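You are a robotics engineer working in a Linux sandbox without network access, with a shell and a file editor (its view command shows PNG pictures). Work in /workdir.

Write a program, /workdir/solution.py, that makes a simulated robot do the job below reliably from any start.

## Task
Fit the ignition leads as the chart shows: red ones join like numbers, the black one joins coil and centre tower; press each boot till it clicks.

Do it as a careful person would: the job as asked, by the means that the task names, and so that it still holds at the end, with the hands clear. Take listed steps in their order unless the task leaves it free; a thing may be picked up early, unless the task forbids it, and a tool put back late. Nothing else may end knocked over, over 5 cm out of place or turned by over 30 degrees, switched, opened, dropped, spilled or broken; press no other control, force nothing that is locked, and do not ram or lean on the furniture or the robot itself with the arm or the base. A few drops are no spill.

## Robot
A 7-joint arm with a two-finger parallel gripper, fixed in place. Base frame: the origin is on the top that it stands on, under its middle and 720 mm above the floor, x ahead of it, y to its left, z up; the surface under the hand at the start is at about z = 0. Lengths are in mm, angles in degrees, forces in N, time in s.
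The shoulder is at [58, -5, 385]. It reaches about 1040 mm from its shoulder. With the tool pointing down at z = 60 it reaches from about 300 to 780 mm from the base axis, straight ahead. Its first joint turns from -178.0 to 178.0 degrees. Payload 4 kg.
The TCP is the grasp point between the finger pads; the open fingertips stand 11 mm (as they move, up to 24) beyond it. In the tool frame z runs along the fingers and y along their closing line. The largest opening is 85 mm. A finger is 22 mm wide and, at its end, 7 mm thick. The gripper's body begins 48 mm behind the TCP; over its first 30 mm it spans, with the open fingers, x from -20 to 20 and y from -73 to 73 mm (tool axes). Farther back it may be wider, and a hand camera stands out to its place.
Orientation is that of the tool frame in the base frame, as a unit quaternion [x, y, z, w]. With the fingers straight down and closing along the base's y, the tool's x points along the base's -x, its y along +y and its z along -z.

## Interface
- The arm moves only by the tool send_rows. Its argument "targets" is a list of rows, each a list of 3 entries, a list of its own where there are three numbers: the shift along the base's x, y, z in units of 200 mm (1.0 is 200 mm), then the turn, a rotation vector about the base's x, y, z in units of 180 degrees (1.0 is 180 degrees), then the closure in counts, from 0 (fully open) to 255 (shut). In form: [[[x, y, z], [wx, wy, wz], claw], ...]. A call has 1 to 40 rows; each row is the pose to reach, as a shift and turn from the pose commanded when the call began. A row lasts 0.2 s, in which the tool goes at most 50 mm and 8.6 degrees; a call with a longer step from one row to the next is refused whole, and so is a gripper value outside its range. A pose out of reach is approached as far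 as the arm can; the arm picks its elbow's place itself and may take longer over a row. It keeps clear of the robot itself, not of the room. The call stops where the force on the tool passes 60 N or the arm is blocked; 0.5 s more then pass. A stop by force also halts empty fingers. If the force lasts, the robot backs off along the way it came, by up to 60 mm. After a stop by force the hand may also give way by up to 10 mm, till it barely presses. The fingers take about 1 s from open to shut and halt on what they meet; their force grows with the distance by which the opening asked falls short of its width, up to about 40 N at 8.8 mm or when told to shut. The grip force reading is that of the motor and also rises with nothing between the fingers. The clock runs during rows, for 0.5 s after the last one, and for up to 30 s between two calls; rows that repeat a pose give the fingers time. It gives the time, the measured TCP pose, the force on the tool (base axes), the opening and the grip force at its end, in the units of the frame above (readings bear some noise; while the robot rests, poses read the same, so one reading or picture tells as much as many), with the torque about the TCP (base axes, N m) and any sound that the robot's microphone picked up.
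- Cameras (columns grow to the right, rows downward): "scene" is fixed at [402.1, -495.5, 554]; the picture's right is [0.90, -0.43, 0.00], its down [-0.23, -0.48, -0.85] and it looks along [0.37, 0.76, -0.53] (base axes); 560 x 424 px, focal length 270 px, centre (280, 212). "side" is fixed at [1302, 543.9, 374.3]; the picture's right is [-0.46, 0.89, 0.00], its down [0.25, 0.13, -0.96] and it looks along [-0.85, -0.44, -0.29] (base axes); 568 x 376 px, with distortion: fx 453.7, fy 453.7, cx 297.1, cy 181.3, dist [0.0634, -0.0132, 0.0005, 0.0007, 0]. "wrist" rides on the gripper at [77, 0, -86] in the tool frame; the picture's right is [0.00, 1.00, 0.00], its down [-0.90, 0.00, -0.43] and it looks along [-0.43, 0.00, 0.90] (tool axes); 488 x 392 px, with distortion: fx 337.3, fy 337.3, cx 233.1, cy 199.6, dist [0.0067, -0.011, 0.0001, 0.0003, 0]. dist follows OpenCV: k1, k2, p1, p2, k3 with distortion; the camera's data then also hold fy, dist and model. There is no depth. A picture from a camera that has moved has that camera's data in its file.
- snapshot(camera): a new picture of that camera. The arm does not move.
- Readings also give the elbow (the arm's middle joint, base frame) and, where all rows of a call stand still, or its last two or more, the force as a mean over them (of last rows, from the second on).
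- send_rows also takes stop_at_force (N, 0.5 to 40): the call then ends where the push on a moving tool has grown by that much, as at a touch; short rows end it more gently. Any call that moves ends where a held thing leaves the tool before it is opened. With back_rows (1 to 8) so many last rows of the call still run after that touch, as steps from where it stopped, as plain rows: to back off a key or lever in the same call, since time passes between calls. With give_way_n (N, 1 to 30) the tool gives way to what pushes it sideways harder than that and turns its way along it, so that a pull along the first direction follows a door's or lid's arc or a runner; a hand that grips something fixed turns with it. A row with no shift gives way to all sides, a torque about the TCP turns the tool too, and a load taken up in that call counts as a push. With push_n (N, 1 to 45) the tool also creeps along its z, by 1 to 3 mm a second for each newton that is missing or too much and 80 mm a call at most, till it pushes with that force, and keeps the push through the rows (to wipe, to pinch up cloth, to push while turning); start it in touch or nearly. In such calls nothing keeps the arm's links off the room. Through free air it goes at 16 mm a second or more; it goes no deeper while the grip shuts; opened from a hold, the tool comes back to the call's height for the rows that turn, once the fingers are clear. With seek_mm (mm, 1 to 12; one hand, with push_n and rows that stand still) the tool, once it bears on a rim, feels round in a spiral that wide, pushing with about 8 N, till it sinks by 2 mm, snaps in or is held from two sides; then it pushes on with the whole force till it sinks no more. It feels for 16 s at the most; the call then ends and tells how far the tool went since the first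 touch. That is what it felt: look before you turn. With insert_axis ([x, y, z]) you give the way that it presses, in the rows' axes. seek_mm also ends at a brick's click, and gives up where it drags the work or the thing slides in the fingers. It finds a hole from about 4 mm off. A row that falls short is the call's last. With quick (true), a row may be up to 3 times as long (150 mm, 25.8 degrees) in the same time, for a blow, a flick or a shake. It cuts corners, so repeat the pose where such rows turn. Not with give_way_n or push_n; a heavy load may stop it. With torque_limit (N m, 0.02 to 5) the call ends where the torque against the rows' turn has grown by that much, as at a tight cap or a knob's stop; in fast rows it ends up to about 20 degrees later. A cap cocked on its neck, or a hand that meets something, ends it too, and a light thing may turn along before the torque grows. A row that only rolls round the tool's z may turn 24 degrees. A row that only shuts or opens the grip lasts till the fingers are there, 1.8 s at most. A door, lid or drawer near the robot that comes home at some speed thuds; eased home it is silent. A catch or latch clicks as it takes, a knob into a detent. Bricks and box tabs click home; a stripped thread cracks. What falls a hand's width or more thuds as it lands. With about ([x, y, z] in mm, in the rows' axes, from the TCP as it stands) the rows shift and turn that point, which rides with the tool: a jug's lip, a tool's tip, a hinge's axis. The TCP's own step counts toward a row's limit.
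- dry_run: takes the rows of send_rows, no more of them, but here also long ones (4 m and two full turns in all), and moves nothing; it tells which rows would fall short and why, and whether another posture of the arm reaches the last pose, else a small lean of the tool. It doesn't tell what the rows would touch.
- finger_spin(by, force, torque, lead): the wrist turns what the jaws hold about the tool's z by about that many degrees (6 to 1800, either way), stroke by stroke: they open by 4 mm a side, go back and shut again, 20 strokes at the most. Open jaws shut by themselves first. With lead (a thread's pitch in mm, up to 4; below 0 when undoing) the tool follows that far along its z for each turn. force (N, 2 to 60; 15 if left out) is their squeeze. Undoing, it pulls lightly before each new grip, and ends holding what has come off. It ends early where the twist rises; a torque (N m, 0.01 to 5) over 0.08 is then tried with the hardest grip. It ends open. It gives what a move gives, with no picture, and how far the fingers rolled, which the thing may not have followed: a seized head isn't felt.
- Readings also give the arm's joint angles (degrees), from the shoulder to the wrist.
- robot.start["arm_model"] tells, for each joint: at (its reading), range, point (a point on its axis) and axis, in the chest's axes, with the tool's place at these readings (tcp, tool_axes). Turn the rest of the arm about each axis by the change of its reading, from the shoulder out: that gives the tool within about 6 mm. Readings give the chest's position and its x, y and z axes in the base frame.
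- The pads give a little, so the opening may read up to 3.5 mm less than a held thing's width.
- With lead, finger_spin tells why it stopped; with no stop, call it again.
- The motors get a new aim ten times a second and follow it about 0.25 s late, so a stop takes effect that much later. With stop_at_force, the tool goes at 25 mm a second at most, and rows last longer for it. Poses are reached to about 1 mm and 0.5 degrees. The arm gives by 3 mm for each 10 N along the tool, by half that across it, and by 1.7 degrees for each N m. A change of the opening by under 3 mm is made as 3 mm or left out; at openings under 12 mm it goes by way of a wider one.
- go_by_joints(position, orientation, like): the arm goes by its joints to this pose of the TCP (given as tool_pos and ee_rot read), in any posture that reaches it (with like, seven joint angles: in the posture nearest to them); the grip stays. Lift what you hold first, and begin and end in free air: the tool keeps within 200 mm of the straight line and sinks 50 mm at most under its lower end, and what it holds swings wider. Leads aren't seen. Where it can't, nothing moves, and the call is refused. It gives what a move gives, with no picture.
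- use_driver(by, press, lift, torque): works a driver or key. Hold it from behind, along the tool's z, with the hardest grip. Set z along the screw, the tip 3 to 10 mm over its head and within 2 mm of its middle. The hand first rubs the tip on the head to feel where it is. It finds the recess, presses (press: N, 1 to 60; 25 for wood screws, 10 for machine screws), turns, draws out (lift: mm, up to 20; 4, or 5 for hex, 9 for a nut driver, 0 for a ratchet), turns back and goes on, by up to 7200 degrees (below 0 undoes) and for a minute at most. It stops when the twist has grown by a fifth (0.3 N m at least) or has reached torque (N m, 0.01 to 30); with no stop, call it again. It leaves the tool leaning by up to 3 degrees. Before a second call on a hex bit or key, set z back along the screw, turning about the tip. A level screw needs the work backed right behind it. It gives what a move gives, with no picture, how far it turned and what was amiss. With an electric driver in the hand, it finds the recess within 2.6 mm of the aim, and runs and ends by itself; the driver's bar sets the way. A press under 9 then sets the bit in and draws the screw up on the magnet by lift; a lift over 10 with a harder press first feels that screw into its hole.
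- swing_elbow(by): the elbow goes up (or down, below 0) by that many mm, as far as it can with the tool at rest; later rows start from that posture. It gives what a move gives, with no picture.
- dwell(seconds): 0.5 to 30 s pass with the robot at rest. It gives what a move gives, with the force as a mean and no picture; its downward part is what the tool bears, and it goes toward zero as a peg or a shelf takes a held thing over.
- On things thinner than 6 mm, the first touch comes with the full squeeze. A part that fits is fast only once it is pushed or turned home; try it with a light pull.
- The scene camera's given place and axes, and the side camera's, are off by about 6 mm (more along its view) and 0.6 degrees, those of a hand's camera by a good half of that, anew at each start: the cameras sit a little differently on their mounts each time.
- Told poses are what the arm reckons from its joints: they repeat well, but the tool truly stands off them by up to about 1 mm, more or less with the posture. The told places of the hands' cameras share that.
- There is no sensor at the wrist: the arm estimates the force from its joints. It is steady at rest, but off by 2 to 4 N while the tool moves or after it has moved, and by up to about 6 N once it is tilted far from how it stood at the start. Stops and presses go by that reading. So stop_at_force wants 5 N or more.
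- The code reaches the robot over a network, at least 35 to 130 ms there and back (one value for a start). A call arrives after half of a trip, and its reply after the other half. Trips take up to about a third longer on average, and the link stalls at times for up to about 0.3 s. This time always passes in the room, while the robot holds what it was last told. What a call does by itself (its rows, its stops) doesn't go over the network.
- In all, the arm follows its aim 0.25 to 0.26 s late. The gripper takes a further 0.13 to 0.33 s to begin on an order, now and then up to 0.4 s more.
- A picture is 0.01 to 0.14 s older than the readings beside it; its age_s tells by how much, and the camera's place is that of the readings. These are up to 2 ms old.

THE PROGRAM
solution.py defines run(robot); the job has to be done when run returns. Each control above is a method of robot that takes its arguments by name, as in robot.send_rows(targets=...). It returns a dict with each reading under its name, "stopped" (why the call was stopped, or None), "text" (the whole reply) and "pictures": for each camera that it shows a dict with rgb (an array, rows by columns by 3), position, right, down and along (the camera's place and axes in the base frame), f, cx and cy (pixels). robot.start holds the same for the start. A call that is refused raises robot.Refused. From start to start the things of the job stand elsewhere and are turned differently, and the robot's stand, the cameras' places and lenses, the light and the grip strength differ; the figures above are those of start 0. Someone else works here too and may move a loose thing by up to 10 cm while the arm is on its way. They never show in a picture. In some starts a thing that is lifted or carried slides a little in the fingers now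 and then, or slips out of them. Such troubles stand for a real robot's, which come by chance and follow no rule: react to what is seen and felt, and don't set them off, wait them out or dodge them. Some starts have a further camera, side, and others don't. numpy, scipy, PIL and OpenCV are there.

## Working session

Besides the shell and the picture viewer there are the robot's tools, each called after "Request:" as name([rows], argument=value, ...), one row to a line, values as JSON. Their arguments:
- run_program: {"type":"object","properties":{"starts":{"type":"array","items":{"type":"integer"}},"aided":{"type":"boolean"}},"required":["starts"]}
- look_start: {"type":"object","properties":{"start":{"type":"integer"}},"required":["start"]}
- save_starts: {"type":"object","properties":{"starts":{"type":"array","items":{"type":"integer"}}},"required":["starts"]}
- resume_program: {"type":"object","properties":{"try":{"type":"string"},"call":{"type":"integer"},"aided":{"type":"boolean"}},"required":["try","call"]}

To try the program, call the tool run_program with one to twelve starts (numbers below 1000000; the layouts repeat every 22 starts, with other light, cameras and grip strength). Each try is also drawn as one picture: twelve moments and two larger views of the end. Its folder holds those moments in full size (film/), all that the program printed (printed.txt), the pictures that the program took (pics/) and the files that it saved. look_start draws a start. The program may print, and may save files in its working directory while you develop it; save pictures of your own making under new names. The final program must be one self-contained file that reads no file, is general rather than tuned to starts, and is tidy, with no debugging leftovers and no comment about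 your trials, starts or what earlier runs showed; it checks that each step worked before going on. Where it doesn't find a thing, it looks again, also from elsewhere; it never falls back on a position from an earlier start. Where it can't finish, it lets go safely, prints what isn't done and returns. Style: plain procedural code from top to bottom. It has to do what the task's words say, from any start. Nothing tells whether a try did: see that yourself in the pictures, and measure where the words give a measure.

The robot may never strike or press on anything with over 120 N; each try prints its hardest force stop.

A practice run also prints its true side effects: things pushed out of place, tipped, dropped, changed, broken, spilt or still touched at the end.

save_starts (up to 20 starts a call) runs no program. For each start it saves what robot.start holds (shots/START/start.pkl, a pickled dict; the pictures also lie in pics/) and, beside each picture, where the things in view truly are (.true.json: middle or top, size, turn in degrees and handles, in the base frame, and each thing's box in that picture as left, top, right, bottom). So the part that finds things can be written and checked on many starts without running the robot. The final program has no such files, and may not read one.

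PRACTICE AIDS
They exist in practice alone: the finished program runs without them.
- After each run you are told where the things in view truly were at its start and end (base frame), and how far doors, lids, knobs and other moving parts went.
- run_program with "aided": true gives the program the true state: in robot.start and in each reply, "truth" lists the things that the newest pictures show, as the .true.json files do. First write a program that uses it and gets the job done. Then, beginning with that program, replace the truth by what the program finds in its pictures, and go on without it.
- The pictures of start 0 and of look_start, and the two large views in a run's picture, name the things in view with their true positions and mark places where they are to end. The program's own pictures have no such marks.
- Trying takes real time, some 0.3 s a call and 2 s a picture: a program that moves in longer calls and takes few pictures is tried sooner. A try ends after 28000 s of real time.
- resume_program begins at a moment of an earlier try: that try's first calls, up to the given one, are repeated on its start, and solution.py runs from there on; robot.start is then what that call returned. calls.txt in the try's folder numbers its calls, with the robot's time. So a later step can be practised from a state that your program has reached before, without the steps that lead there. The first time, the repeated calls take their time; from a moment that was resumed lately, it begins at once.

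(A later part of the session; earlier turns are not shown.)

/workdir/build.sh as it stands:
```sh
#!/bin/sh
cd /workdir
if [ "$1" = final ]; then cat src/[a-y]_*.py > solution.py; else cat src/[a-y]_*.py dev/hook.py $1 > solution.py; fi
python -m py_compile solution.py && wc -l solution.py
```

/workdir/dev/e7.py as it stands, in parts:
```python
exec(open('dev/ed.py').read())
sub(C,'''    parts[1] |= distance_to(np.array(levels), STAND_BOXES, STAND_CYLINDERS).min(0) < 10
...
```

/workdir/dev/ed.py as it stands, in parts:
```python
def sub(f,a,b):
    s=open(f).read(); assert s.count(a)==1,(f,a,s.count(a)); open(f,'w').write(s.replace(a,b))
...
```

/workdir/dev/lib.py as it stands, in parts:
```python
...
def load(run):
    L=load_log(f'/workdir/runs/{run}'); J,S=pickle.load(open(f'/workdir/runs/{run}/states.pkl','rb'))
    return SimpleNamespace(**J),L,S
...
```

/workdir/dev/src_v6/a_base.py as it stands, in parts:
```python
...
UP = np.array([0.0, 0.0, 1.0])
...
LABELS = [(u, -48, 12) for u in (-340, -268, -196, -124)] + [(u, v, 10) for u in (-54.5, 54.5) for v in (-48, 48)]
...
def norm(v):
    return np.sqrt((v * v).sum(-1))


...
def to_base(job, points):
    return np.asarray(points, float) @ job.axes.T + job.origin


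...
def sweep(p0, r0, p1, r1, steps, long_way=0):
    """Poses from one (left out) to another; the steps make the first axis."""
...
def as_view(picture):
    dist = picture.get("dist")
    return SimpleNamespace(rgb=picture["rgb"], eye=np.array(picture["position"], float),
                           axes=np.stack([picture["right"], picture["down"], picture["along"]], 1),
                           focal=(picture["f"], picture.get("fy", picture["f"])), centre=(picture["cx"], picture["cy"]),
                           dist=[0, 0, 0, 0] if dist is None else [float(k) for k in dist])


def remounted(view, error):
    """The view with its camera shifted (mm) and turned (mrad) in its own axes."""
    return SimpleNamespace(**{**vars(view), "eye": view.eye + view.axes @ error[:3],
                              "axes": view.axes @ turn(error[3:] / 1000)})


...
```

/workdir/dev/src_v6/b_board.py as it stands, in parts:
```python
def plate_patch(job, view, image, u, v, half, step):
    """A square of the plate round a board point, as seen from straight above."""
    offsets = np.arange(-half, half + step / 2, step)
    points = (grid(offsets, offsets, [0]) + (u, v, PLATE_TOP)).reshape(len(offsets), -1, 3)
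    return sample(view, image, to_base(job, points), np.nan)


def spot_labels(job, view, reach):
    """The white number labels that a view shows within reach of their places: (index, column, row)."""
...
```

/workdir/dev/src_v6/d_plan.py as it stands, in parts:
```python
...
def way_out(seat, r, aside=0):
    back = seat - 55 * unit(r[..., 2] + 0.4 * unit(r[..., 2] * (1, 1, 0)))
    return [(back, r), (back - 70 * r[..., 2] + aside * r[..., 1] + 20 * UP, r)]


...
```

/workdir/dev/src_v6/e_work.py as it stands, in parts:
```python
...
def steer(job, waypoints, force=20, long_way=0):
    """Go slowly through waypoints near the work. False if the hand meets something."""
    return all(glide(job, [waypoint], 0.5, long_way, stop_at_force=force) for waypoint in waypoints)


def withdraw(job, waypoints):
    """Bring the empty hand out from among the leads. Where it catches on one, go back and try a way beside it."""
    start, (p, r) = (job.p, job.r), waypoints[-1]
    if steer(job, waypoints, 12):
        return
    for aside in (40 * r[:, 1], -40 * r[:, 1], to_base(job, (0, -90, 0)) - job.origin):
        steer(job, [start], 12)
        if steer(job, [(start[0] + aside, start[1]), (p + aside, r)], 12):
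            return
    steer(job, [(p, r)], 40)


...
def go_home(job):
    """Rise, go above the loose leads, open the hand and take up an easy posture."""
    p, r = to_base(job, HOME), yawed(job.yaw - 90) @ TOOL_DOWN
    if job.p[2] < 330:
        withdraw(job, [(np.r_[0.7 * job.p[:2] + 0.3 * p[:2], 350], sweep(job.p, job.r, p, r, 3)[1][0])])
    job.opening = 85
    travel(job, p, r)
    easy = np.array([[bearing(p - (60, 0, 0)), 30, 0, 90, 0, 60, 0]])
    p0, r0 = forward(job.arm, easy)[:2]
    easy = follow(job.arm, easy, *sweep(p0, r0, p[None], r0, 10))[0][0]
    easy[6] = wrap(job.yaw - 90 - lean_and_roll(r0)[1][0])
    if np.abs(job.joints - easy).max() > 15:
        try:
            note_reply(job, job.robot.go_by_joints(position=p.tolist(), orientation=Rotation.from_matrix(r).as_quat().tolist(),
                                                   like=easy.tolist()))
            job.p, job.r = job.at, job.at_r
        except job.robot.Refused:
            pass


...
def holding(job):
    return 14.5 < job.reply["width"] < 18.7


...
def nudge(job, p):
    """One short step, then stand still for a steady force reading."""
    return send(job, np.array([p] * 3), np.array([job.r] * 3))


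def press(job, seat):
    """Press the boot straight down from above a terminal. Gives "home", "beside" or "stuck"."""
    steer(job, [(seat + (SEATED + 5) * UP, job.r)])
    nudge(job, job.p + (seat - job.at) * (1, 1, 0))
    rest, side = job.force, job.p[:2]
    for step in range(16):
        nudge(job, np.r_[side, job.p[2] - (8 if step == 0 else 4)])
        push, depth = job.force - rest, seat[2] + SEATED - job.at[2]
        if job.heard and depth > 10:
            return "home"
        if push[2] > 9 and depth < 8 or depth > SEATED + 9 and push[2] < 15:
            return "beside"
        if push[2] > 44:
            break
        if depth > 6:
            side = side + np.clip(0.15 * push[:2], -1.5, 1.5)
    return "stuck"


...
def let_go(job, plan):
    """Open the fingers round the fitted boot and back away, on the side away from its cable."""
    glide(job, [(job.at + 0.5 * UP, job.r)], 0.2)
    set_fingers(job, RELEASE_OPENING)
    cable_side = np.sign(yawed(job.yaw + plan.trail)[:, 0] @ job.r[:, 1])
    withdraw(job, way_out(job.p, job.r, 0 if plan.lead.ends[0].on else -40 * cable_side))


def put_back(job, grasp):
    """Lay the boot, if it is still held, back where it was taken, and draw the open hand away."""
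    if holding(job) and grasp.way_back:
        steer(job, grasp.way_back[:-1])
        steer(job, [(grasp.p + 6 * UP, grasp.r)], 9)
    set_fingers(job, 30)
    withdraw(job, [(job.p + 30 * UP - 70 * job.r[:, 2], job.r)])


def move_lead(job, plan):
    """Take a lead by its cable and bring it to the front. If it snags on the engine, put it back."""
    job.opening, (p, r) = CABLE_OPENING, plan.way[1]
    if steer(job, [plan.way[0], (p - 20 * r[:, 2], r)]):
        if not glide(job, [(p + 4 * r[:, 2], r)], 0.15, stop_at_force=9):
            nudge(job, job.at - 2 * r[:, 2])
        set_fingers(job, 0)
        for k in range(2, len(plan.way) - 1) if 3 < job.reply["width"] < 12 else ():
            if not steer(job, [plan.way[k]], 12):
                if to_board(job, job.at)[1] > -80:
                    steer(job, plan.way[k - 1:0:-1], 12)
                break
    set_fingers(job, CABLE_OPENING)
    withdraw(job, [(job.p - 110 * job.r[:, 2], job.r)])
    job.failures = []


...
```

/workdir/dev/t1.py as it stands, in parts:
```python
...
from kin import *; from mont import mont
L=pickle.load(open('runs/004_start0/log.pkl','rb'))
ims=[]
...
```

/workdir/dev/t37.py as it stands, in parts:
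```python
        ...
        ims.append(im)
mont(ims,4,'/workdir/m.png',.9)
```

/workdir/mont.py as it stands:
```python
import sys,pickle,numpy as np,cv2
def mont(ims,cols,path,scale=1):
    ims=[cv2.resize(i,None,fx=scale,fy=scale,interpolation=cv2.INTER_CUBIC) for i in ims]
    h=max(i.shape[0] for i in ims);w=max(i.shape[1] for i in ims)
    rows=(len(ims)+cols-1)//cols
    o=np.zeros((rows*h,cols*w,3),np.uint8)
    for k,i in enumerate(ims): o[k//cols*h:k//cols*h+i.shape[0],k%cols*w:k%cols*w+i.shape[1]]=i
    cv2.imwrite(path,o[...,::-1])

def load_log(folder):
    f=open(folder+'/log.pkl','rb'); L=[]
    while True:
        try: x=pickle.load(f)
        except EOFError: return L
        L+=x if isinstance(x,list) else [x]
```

```bash
cd /workdir && for s in 182 187 188 196; do echo "== $s"; cut -c1-220 runs/022_start$s/dev.txt | awk -v s=$s '{t=$1+0; if ($1 ~ /^[0-9]/) T=t; if ((s==182&&T>125&&T<345)||(s==187&&T>120&&T<300)||(s==188&&T>560&&T<800)||(s==196&&T>850&&T<1000)) print}' | grep -v above; done
```

```text
== 182
 144.0 read_scene [pic 18, cpu 5.1] scene 1 high 640
        red -310 plug 4 0.80 [-124.   -0.   75.] z-1.00 |  0.71 [ 187. -138.   10.] z-0.60
        red -4  0.95 [-291. -262.    8.] z0.00 |  0.95 [ 259. -214.    8.] z0.00
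        red 29  0.95 [-427. -244.    8.] z0.00 |  0.72 [ 126. -213.    8.] z0.00
        red 104  0.95 [-220. -169.    8.] z0.00 |  0.59 [ 299. -130.    3.] z-0.92
        black 38  0.89 [233. -99.   8.] z0.00 |  0.84 [-128. -106.    8.] z0.00
 144.0 plan_fit [pic 18, cpu 0.3] tower 4 mouth [ 187. -138.   10.] slant 35 roll -37 depth 6.5 open 30 head 50 trail -171 e00 long 0 grasp 7.8 cost 21.3
 177.2 look_closely [pic 21, cpu 0.5] True score 0.71 moved [-0.7  2.7 -3.4] open 23 err [-0.3 -0.5 -0.1] tilt 49 true 49
 184.3 take [pic 21, cpu 0.0] False w 23.7 miss [ 1.  -2.5 -3.3] held [ 9.8  0.  33.8] 45.3
 190.6 put_back [pic 21, cpu 0.0] 
 213.4 read_scene [pic 25, cpu 4.1] scene 2 high 583
        red -297 plug 4 0.80 [-124.   -0.   75.] z-1.00 |  0.67 [ 194. -134.    7.] z-0.58
        red -3  0.95 [ 259. -214.    8.] z0.00 |  0.94 [-291. -262.    8.] z0.00
        red 28  0.95 [-427. -244.    8.] z0.00 |  0.73 [ 125. -213.    8.] z0.00
        red 106  0.94 [-218. -169.    8.] z0.00 |  0.60 [ 301. -130.    3.] z-0.91
        black 50  0.90 [232. -99.   8.] z-0.18 |  0.80 [-128. -106.    8.] z0.00
 213.4 plan_fit [pic 25, cpu 0.3] tower 4 mouth [ 194. -134.    7.] slant 55 roll -45 depth 6.5 open 30 head 50 trail -171 e00 long 0 grasp 22.0 cost 34.8
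 239.1 look_closely [pic 26, cpu 0.4] True score 0.57 moved [ 0.2  0.1 -0.4] open 30 err [ 0.5 -1.2 -0.2] tilt 53 true 51
 246.4   ! stopped in row 2: the held thing left the tool; the commanded pose is now the measured one [] [1.8 0.7 0.7] [ 18.   70.8 -22.9  90.4 -28.5 -28.3 -48.4] [ 171.6 -121.7   31.8]
 246.4 take [pic 26, cpu 0.0] False w 0.0 miss [-0.6  0.5  0.1] held [ 4.1  0.  37.1] 55.2
 252.7 put_back [pic 26, cpu 0.0] 
 273.7 read_scene [pic 30, cpu 4.5] scene 3 high 577
        red -299 plug 4 0.80 [-124.   -0.   75.] z-1.00 |  0.68 [ 210. -125.   -1.] z-0.64
        red -1  0.95 [ 259. -214.    8.] z0.00 |  0.93 [-291. -262.    8.] z0.00
        red 29  0.95 [-427. -245.    8.] z0.00 |  0.73 [ 125. -213.    8.] z0.00
        red 224  0.95 [-210. -170.    8.] z0.00 |  0.59 [187. -92.  35.] z0.64
        black 63  0.87 [233. -90.   8.] z-0.36 |  0.83 [-127. -106.    8.] z0.00
 273.7 plan_fit [pic 30, cpu 0.3] tower 4 mouth [ 210. -125.   -1.] slant 35 roll -18 depth 6.5 open 23 head 50 trail -171 e00 long 0 grasp 89.9 cost 102.5
 298.9 look_again [pic 36, cpu 1.3] 6
 298.9 read_scene [pic 36, cpu 6.2] scene 4 high 513
        red -300 plug 4 0.80 [-124.   -0.   75.] z-1.00 |  0.68 [ 210. -125.   -1.] z-0.65
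        red -5  0.96 [-210. -170.    8.] z0.00 |  0.95 [ 340. -127.    8.] z0.00
        red 1  0.95 [ 260. -214.    8.] z0.00 |  0.93 [-291. -262.    8.] z0.00
        red 30  0.95 [-427. -244.    8.] z0.00 |  0.76 [ 126. -213.    8.] z0.00
        black 65  0.87 [234. -89.   8.] z0.00 |  0.79 [-127. -107.    8.] z0.00
 298.9 plan_fit [pic 36, cpu 0.2] tower 4 mouth [ 210. -125.   -1.] slant 55 roll 0 depth 6.5 open 30 head 50 trail -171 e00 long 0 grasp 77.5 cost 84.7
 298.9 plan_move [pic 36, cpu 0.8] cost 2.6 red grip [115. -35. 136.] z [ 0.2  0.7 -0.7] end [101. -90. 149.] tail [190. -93.  32.]
 327.0   cable grip w 5.5 [pic 37]
== 187
 134.4 read_scene [pic 18, cpu 3.8] scene 1 high 580
        red -327 plug 4 0.80 [-124.    0.   75.] z-1.00 |  0.81 [ 173. -161.   11.] z-0.77
        red -3  0.96 [ 274. -156.    8.] z0.00 |  0.96 [-279. -186.    8.] z0.00
        red 4  0.95 [-397. -209.    8.] z0.00 |  0.94 [ 156. -203.    8.] z0.00
        red 5  0.95 [-254. -265.    8.] z0.00 |  0.93 [ 297. -222.    8.] z0.00
        black 82  0.83 [209. -90.   8.] z-0.10 |  0.77 [-152. -117.    8.] z0.00
 134.4 plan_fit [pic 18, cpu 0.2] tower 4 mouth [ 173. -161.   11.] slant 45 roll -39 depth 6.5 open 30 head 50 trail -171 e00 long 0 grasp 3.4 cost 9.7
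 164.3 look_closely [pic 21, cpu 0.5] True score 0.67 moved [ 1.   0.4 -2.2] open 30 err [ 0.5 -1.6 -2.3] tilt 40 true 39
 171.4 take [pic 21, cpu 0.0] False w 0.0 miss [1.8 2.2 2.4] held [ 7.3 -0.  32.8] 45.0
 177.4 put_back [pic 21, cpu 0.0] 
 200.0 read_scene [pic 25, cpu 4.6] scene 2 high 676
        red -318 plug 4 0.80 [-124.    0.   75.] z-1.00 |  0.79 [ 186. -153.    6.] z-0.65
        red -1  0.96 [-261. -184.    8.] z0.00 |  0.95 [ 291. -153.    8.] z0.00
        red 4  0.95 [-397. -209.    8.] z0.00 |  0.94 [ 156. -203.    8.] z0.00
        red 6  0.94 [-255. -265.    8.] z0.00 |  0.93 [ 296. -221.    9.] z-0.03
        black 53  0.88 [209. -91.   8.] z0.00 |  0.80 [-152. -117.    8.] z0.00
 200.0 plan_fit [pic 25, cpu 0.3] tower 4 mouth [ 186. -153.    6.] slant 55 roll -41 depth 6.5 open 30 head 50 trail -171 e00 long 0 grasp 19.1 cost 31.0
 231.3 look_closely [pic 28, cpu 0.5] True score 0.68 moved [-2.  -0.6  0.1] open 30 err [ 1.3 -1.7 -0.5] tilt 50 true 48
 238.5 take [pic 28, cpu 0.0] False w 13.6 miss [-0.6 -0.8 -1.3] held [ 5.1  0.  36.9] 55.0
 244.4 put_back [pic 28, cpu 0.0] 
 267.4 read_scene [pic 32, cpu 3.8] scene 3 high 573
        red -317 plug 4 0.80 [-124.    0.   75.] z-1.00 |  0.77 [ 191. -145.    6.] z-0.67
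        red 1  0.96 [-251. -185.    8.] z0.00 |  0.95 [ 302. -148.    8.] z0.00
        red 2  0.95 [ 156. -203.    8.] z0.00 |  0.95 [-397. -209.    8.] z0.00
        red 5  0.94 [ 300. -223.    8.] z0.00 |  0.94 [-254. -265.    8.] z0.00
        black 62  0.92 [209. -91.   8.] z0.00 |  0.77 [-152. -117.    8.] z0.00
 267.4 plan_fit [pic 32, cpu 0.2] tower 4 mouth [ 191. -145.    6.] slant 35 roll -26 depth 6.5 open 30 head 50 trail -171 e00 long 0 grasp 29.2 cost 40.1
 281.2 look_again [pic 35, cpu 0.6] 3
 281.2 read_scene [pic 35, cpu 5.5] scene 4 high 272
        red -312 plug 4 0.80 [-124.    0.   75.] z-1.00 |  0.76 [ 190. -145.    6.] z-0.66
        red 0  0.96 [-251. -185.    8.] z0.00 |  0.95 [ 301. -148.    8.] z0.00
        red 3  0.95 [ 297. -221.    8.] z0.00 |  0.94 [-254. -265.    8.] z0.00
        red 6  0.96 [ 156. -203.    8.] z0.00 |  0.95 [-397. -209.    8.] z0.00
        black 54  0.90 [209. -90.   8.] z0.00 |  0.78 [-152. -118.    8.] z0.00
 281.2 plan_fit [pic 35, cpu 0.3] tower 4 mouth [ 190. -145.    6.] slant 45 roll -26 depth 6.5 open 30 head 50 trail -171 e00 long 0 grasp 26.3 cost 32.9
== 188
 561.5 press [pic 61, cpu 0.0] home 2.5:0,0,0 6.1:1,0,0 9.6:2,0,3 13.1:2,-1,5 14.6:0,0,10 16.1:0,0,15 20.4:0,0,15*
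 587.8 read_scene [pic 65, cpu 2.9] scene 9 high 572
        red 2  0.95 [-496.  -76.    8.] z0.00 |  0.94 [  54. -137.    8.] z0.00
        red 3  0.95 [-319. -175.    8.] z0.00 |  0.91 [ 234. -184.    8.] z0.00
        black 59  0.84 [203. -91.   8.] z0.00 |  0.67 [-156.  -40.   16.] z0.03
 587.8 plan_fit [pic 65, cpu 2.1] centre tower mouth [203. -91.   8.] slant 25 roll -12 depth 4.5 open 30 head 70 trail -165 e11 long 0 grasp 26.3 cost 133.9
 602.5 look_again [pic 68, cpu 0.5] 3
 602.5 read_scene [pic 68, cpu 3.2] scene 10 high 551
        red 7  0.95 [-319. -175.    8.] z0.00 |  0.91 [ 234. -183.    9.] z0.00
        red 11  0.95 [-496.  -76.    8.] z0.00 |  0.94 [  54. -137.    8.] z0.00
        black 79  0.78 [203. -91.   8.] z0.00 |  0.67 [-156.  -40.   16.] z0.01
 602.5 plan_fit [pic 68, cpu 1.1] centre tower mouth [203. -91.   8.] slant 35 roll -12 depth 4.5 open 30 head 70 trail -165 e11 long 0 grasp 12.6 cost 25.8
 632.8 look_closely [pic 71, cpu 0.5] True score 0.92 moved [-1.6 -0.3  0. ] open 30 err [-1.8  0.6  0.5] tilt 90 true 90
 640.0 take [pic 71, cpu 0.0] True w 17.5 miss [-0.1 -0.6 -0.1] held [11.   0.  33.7] 35.0
 674.5 press [pic 72, cpu 0.0] home 3.4:0,0,0 6.7:1,-1,3 10.1:2,-1,3 14.1:2,0,3 15.1:0,1,9 17.2:0,2,15 20.9:0,2,17*
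 702.5 read_scene [pic 76, cpu 1.7] scene 11 high 868
        red -1  0.96 [-319. -175.    8.] z0.00 |  0.96 [ 233. -183.    8.] z0.00
        red 12  0.96 [-495.  -76.    8.] z0.00 |  0.96 [  55. -137.    8.] z0.00
        black -100 centre tower 0.80 [  0.   0. 102.] z-1.00
 702.5 plan_fit [pic 76, cpu 0.0] None
 720.0 look_again [pic 82, cpu 0.9] 6
 720.0 read_scene [pic 82, cpu 2.5] scene 12 high 765
        red -3  0.96 [-320. -174.    8.] z0.00 |  0.95 [ 233. -183.    8.] z0.00
        red 12  0.96 [  55. -137.    8.] z0.00 |  0.96 [-496.  -76.    8.] z0.00
        black -100 centre tower 0.80 [  0.   0. 102.] z-1.00
 720.0 plan_fit [pic 82, cpu 0.0] None
 731.6 read_scene [pic 86, cpu 1.6] scene 13 high 913
        red -1  0.95 [-319. -175.    8.] z0.00 |  0.95 [ 234. -183.    8.] z0.00
        red 14  0.96 [  55. -137.    8.] z0.00 |  0.95 [-496.  -76.    8.] z0.00
        black -287 centre tower 0.80 [  0.   0. 102.] z-1.00 |  0.55 [-156. -158.   67.] z-0.85
 731.6 plan_fit [pic 86, cpu 0.1] coil mouth [-156. -158.   67.] slant 45 roll 0 depth 6.5 open 30 head 70 trail 180 e00 long 0 grasp 5.9 cost 7.7
 743.9 look_again [pic 89, cpu 0.4] 3
 743.9 read_scene [pic 89, cpu 1.8] scene 14 high 797
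        red -5  0.96 [-319. -174.    8.] z0.00 |  0.95 [ 234. -183.    8.] z0.00
        red 15  0.96 [  55. -137.    8.] z0.00 |  0.95 [-496.  -76.    8.] z0.00
        black -301 centre tower 0.80 [  0.   0. 102.] z-1.00 |  0.59 [-156. -157.   67.] z-0.85
 743.9 plan_fit [pic 89, cpu 0.1] coil mouth [-156. -157.   67.] slant 45 roll 0 depth 6.5 open 30 head 70 trail 180 e00 long 0 grasp 4.8 cost 6.4
 767.7 look_closely [pic 92, cpu 0.4] True score 0.80 moved [ 1.   1.7 -0.7] open 30 err [-1.8  0.5 -1.2] tilt 37 true 37
 774.3 take [pic 92, cpu 0.0] True w 17.8 miss [ 0.3  0.4 -0.8] held [ 8.8 -0.  34.7] 45.1
== 196
 852.9 look_closely [pic 95, cpu 0.5] True score 0.94 moved [-0.3  0.9  0. ] open 30 err [ 0.7 -1.4  0.5] tilt 90 true 90
 859.7 take [pic 95, cpu 0.0] True w 16.8 miss [ 0.3 -0.5  0.4] held [16.4  0.  28.4] 24.9
 887.4 press [pic 96, cpu 0.0] home 3.2:0,0,0 7.7:3,0,2 9.2:2,1,5 12.6:1,1,6 14.2:1,2,12 18.5:1,3,12*
 918.3 is_bare [pic 100, cpu 0.0] coil None
 918.3 read_scene [pic 100, cpu 1.4] scene 16 high 1536
        red -100 tower 2 0.80 [ 23. -23.  94.] z-1.00
        red -0  0.97 [-351. -250.    8.] z0.00 |  0.91 [ 200. -196.    8.] z0.00
 918.3 plan_fit [pic 100, cpu 0.0] None
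 937.5 look_again [pic 106, cpu 1.1] 6
 937.5 read_scene [pic 106, cpu 2.0] scene 17 high 1442
        red -100 tower 2 0.80 [ 23. -23.  94.] z-1.00
        red 1  0.94 [-350. -250.    8.] z0.00 |  0.93 [ 200. -196.    8.] z0.00
 937.5 plan_fit [pic 106, cpu 0.0] None
 949.3 is_bare [pic 110, cpu 0.0] coil None
 949.3 read_scene [pic 110, cpu 1.6] scene 18 high 1721
        red -100 tower 2 0.80 [ 23. -23.  94.] z-1.00
        red -4  0.97 [-350. -250.    8.] z0.00 |  0.93 [ 200. -196.    8.] z0.00
 949.3 plan_fit [pic 110, cpu 0.0] None
 971.2 look_again [pic 116, cpu 1.1] 6
 971.2 read_scene [pic 116, cpu 2.2] scene 19 high 1457
        red -100 tower 2 0.80 [ 23. -23.  94.] z-1.00
        red 6  0.93 [-350. -250.    8.] z0.00 |  0.91 [ 200. -196.    8.] z0.00
 971.2 plan_fit [pic 116, cpu 0.0] None
 971.2 plan_move [pic 116, cpu 1.1] cost 3.6 red grip [   7. -262.   71.] z [-0.   0.2 -1. ] end [-199. -123.   84.] tail [   6. -333.  -55.]
 994.8   cable grip w 5.5 [pic 117]
```

```bash
cd /workdir && cat dev/ed.py && cat > /tmp/e1.py <<'EOF'
exec(open('dev/ed.py').read())
sub(E, '''def withdraw(job, waypoints):
    """Bring the empty hand out from among the leads. Where it catches on one, go back and try a way beside it."""
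    start, (p, r) = (job.p, job.r), waypoints[-1]
    if steer(job, waypoints, 12):
        return
    for aside in (40 * r[:, 1], -40 * r[:, 1], to_base(job, (0, -90, 0)) - job.origin):
        steer(job, [start], 12)
        if steer(job, [(start[0] + aside, start[1]), (p + aside, r)], 12):
            return
    steer(job, [(p, r)], 40)
''', '''def withdraw(job, p, r):
    """Bring the empty hand out from among the leads. Where it catches on one, go back and try a way beside it."""
    start_p, start_r = job.p, job.r
    dodges = [[(start_p + aside, start_r), (p + aside, r)] for aside in (40 * r[:, 1], -40 * r[:, 1], -90 * job.axes[:, 1])]
    for way in [[(p, r)]] + dodges:
        steer(job, way, 12)
        if not job.reply["stopped"]:
            return
        steer(job, [(start_p, start_r)], 12)
    steer(job, [(p, r)], 40)
''')
sub(E, '''withdraw(job, [(np.r_[0.7 * job.p[:2] + 0.3 * p[:2], 350], sweep(job.p, job.r, p, r, 3)[1][0])])''',
 '''withdraw(job, np.r_[0.7 * job.p[:2] + 0.3 * p[:2], 350], sweep(job.p, job.r, p, r, 3)[1][0])''')
sub(E, '''    withdraw(job, way_out(job.p, job.r, 0 if plan.lead.ends[0].on else -40 * cable_side))
''', '''    off_boot, clear = way_out(job.p, job.r, 0 if plan.lead.ends[0].on else -40 * cable_side)
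    steer(job, [off_boot])
    withdraw(job, *clear)
''')
sub(E, '''withdraw(job, [(job.p + 30 * UP - 70 * job.r[:, 2], job.r)])''', '''withdraw(job, job.p + 30 * UP - 70 * job.r[:, 2], job.r)''')
sub(E, '''withdraw(job, [(job.p - 110 * job.r[:, 2], job.r)])''', '''withdraw(job, job.p - 110 * job.r[:, 2], job.r)''')
sub(E, '''Gives "home", "beside" or "stuck"."""''', '''Gives "home", "beside", "stuck" or "lost"."""''')
sub(E, '''    for step in range(16):
        nudge(job, np.r_[side''', '''    for step in range(16):
        if not holding(job):
            return "lost"
        nudge(job, np.r_[side''')
EOF
python /tmp/e1.py && ./build.sh && cat dev/lib.py | head -80; ls runs | sed 's/_start/ /' | awk '{print $2 % 22}' | sort -n | uniq -c | tr '\n' ' '
```

```text
def sub(f,a,b):
    s=open(f).read(); assert s.count(a)==1,(f,a,s.count(a)); open(f,'w').write(s.replace(a,b))
def between(f,a,b,new):
    s=open(f).read(); i=s.index(a); j=s.index(b,i) if b else len(s); open(f,'w').write(s[:i]+new+s[j:])
A,B,C,D,E,H=['/workdir/'+x for x in ('src/a_base.py','src/b_board.py','src/c_leads.py','src/d_plan.py','src/e_work.py','dev/hook.py')]
1513 solution.py
import sys,glob,pickle,time
sys.path[:0]=['/workdir','/workdir/dev']
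from mont import mont, load_log
for f in sorted(glob.glob('/workdir/src/[a-y]_*.py')): exec(compile(open(f).read(),f,'exec'))
np.set_printoptions(suppress=True,precision=1,linewidth=200)
def load(run):
    L=load_log(f'/workdir/runs/{run}'); J,S=pickle.load(open(f'/workdir/runs/{run}/states.pkl','rb'))
    return SimpleNamespace(**J),L,S
def view_of(job,p,reg=True):
    job.at,job.at_r,job.opening=p['P'],p['R'],p['opening']
    v=remounted(as_view(p),job.mount_error)
    return find_colours(job,registered(job,v) if reg else v)
def views_of(job,L,s):
    job.fitted=set(s['fitted']); V=[view_of(job,L[k]) for k in s.get('ids',range(s['pic']-s['n'],s['pic']))]; job.failures=s.get('failures',[])
    job.joints,job.p,job.r=s['joints'],s['p'],s['r']
    return V
def overlay(job,V,leads,scale=1):
    ims=[]
    for v in V:
        im=v.rgb.copy()
        for n,l in enumerate(leads):
            col=[(0,255,0),(0,255,255),(255,0,255),(255,255,255),(0,0,255),(0,128,255)][n%6]
            c,r,_=project(v,l.cable)
            for a,b in zip(c,r): cv2.circle(im,(int(round(a)),int(round(b))),1,col,-1)
            for e in l.ends:
                c,r,_=project(v,np.array([e.mouth,e.mouth-45*e.axis])); cv2.line(im,(int(c[0]),int(r[0])),(int(c[1]),int(r[1])),col,1); cv2.circle(im,(int(c[0]),int(r[0])),3,col,1)
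        ims.append(im)
    return ims
def from_pics(run):
    import json
    L=[]
    for f in sorted(glob.glob(f'/workdir/runs/{run}/pics/*_wrist.png')):
        p=json.load(open(f[:-4]+'.json')); p['rgb']=cv2.imread(f)[...,::-1].copy(); L.append(p)
    job=SimpleNamespace(fitted=set(),opening=85,failures=[])
    v=as_view(L[0]); ref=pickle.load(open('/workdir/runs/014_start0/states.pkl','rb'))[0]
    for p in L:
        v=as_view(p); p['R']=v.axes@ref['camera_r'].T; p['P']=v.eye-p['R']@ref['camera_p']; p['opening']=85
    L=L[1:]
    import re
    x=[float(a) for a in re.findall(r'-?\d+\.\d*',open(f'/workdir/runs/{run}/dev.txt').readline().split('True')[1])]
    place_board(job,x[0],x[1],x[3]); raw=[as_view(p) for p in L[:7]]; calibrate(job,raw); read_light(job,[remounted(v,job.mount_error) for v in raw])
    return job,L
def show(job,o): return "%s mouth %s slant %d roll %.0f depth %.1f open %d head %d trail %d e%d long %d grasp %.1f cost %.1f" % (o.name, to_board(job, o.grasp.boot.mouth).round(), o.grasp.slant, np.degrees(np.arcsin(o.grasp.r[2,1])), o.grasp.depth, o.grasp.opening, o.heading, o.trail, o.early, o.grasp.long_way, o.grasp.cost, o.cost)
def breakdown(job,sc,o):
    g=o.grasp; cables=cables_apart_from(sc,line_of(o.lead)); cb=cables_beside(sc,g.boot)
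    lift=way_up(g.p,g.r); carry=way_to_seat(job,*lift[0],o.seat,o.seat_r,o.trail if o.hangs_free else None,o.early,o.low)
    legs=[(w,cb,30,m) for w,m in zip(way_in(g.p,g.r,g.inward),(8,8,0,0))]+[(w,cables,17,2) for w in lift+carry]+[((o.seat,o.seat_r),cables,24,1)]+[(w,cables,24,0) for w in way_out(o.seat,o.seat_r)]
    j=job.joints; last=(job.p,job.r)
    for k,(w,c,op,m) in enumerate(legs):
        ps,rs=trail_of(last,[(w[0][None],w[1][None])],14,g.long_way if k==0 else 0); last=w
        j,room,links=follow(job.arm,j,ps,rs)
        print('     leg %d %s hand %.1f rigid %.1f arm %.0f low %.0f room %.0f %s'%(k,to_board(job,w[0]).round(),hand_cost(job,c,ps,rs,op,m).max(),hand_cost(job,NO_CABLES,ps,rs,op,m).max(),c.query(links)[0].min(),room_round(job,links[:,:,1:]).min(),room[0],j[0].round()))
     10 0       7 1       6 2       3 3       5 4       3 5       5 6       6 7       3 8       4 9       4 10       4 11      11 12       2 13       1 14       3 15       1 16       2 17       6 18       4 19       7 20       7 21 
```

```bash
cd /workdir && export OMP_NUM_THREADS=1 OPENBLAS_NUM_THREADS=1 && cat > dev/t40.py <<'EOF'
exec(open('/workdir/dev/lib.py').read())
import os,re
rows=[]
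for lay in range(22):
    runs=sorted([os.path.basename(d) for d in glob.glob('/workdir/runs/*_start*') if int(d.split('start')[1])%22==lay and os.path.exists(d+'/states.pkl') and os.path.exists(d+'/log.pkl')],reverse=True)
    got=False
    for run in runs:
        try:
            job=SimpleNamespace(**pickle.load(open(f'/workdir/runs/{run}/states.pkl','rb'))[0])
            f=open(f'/workdir/runs/{run}/log.pkl','rb'); L=[pickle.load(f) for _ in range(7)]
            if 'mount_error' not in vars(job): continue
            V=[remounted(as_view(p),job.mount_error) for p in L]
            ims=[]
            for k,(u,v,half) in enumerate(LABELS):
                c=[(norm(w.eye-to_base(job,(u,v,8))),i) for i,w in enumerate(V) if k in [s[0] for s in spot_labels(job,w,4)]]
                if not c: ims.append(np.zeros((53,53,3),np.uint8)); continue
                w=V[min(c)[1]]
                pt=plate_patch(job,w,w.rgb.astype(np.float32),u,v,13,0.5)
                ims.append(np.uint8(np.nan_to_num(pt).transpose(1,0,2)[::-1]))
            lab=np.zeros((53,40,3),np.uint8); cv2.putText(lab,str(lay),(2,32),0,0.7,(255,255,255),2)
            rows.append(np.hstack([lab]+ims)); got=True; break
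        except Exception as e: pass
    if not got: print('no data',lay,runs); rows.append(np.zeros((53,40+53*8,3),np.uint8))
cv2.imwrite('/workdir/m.png',np.hstack([np.vstack(rows[:11]),np.vstack(rows[11:])])[...,::-1])
EOF
python dev/t40.py
```

```text
(no output)
```

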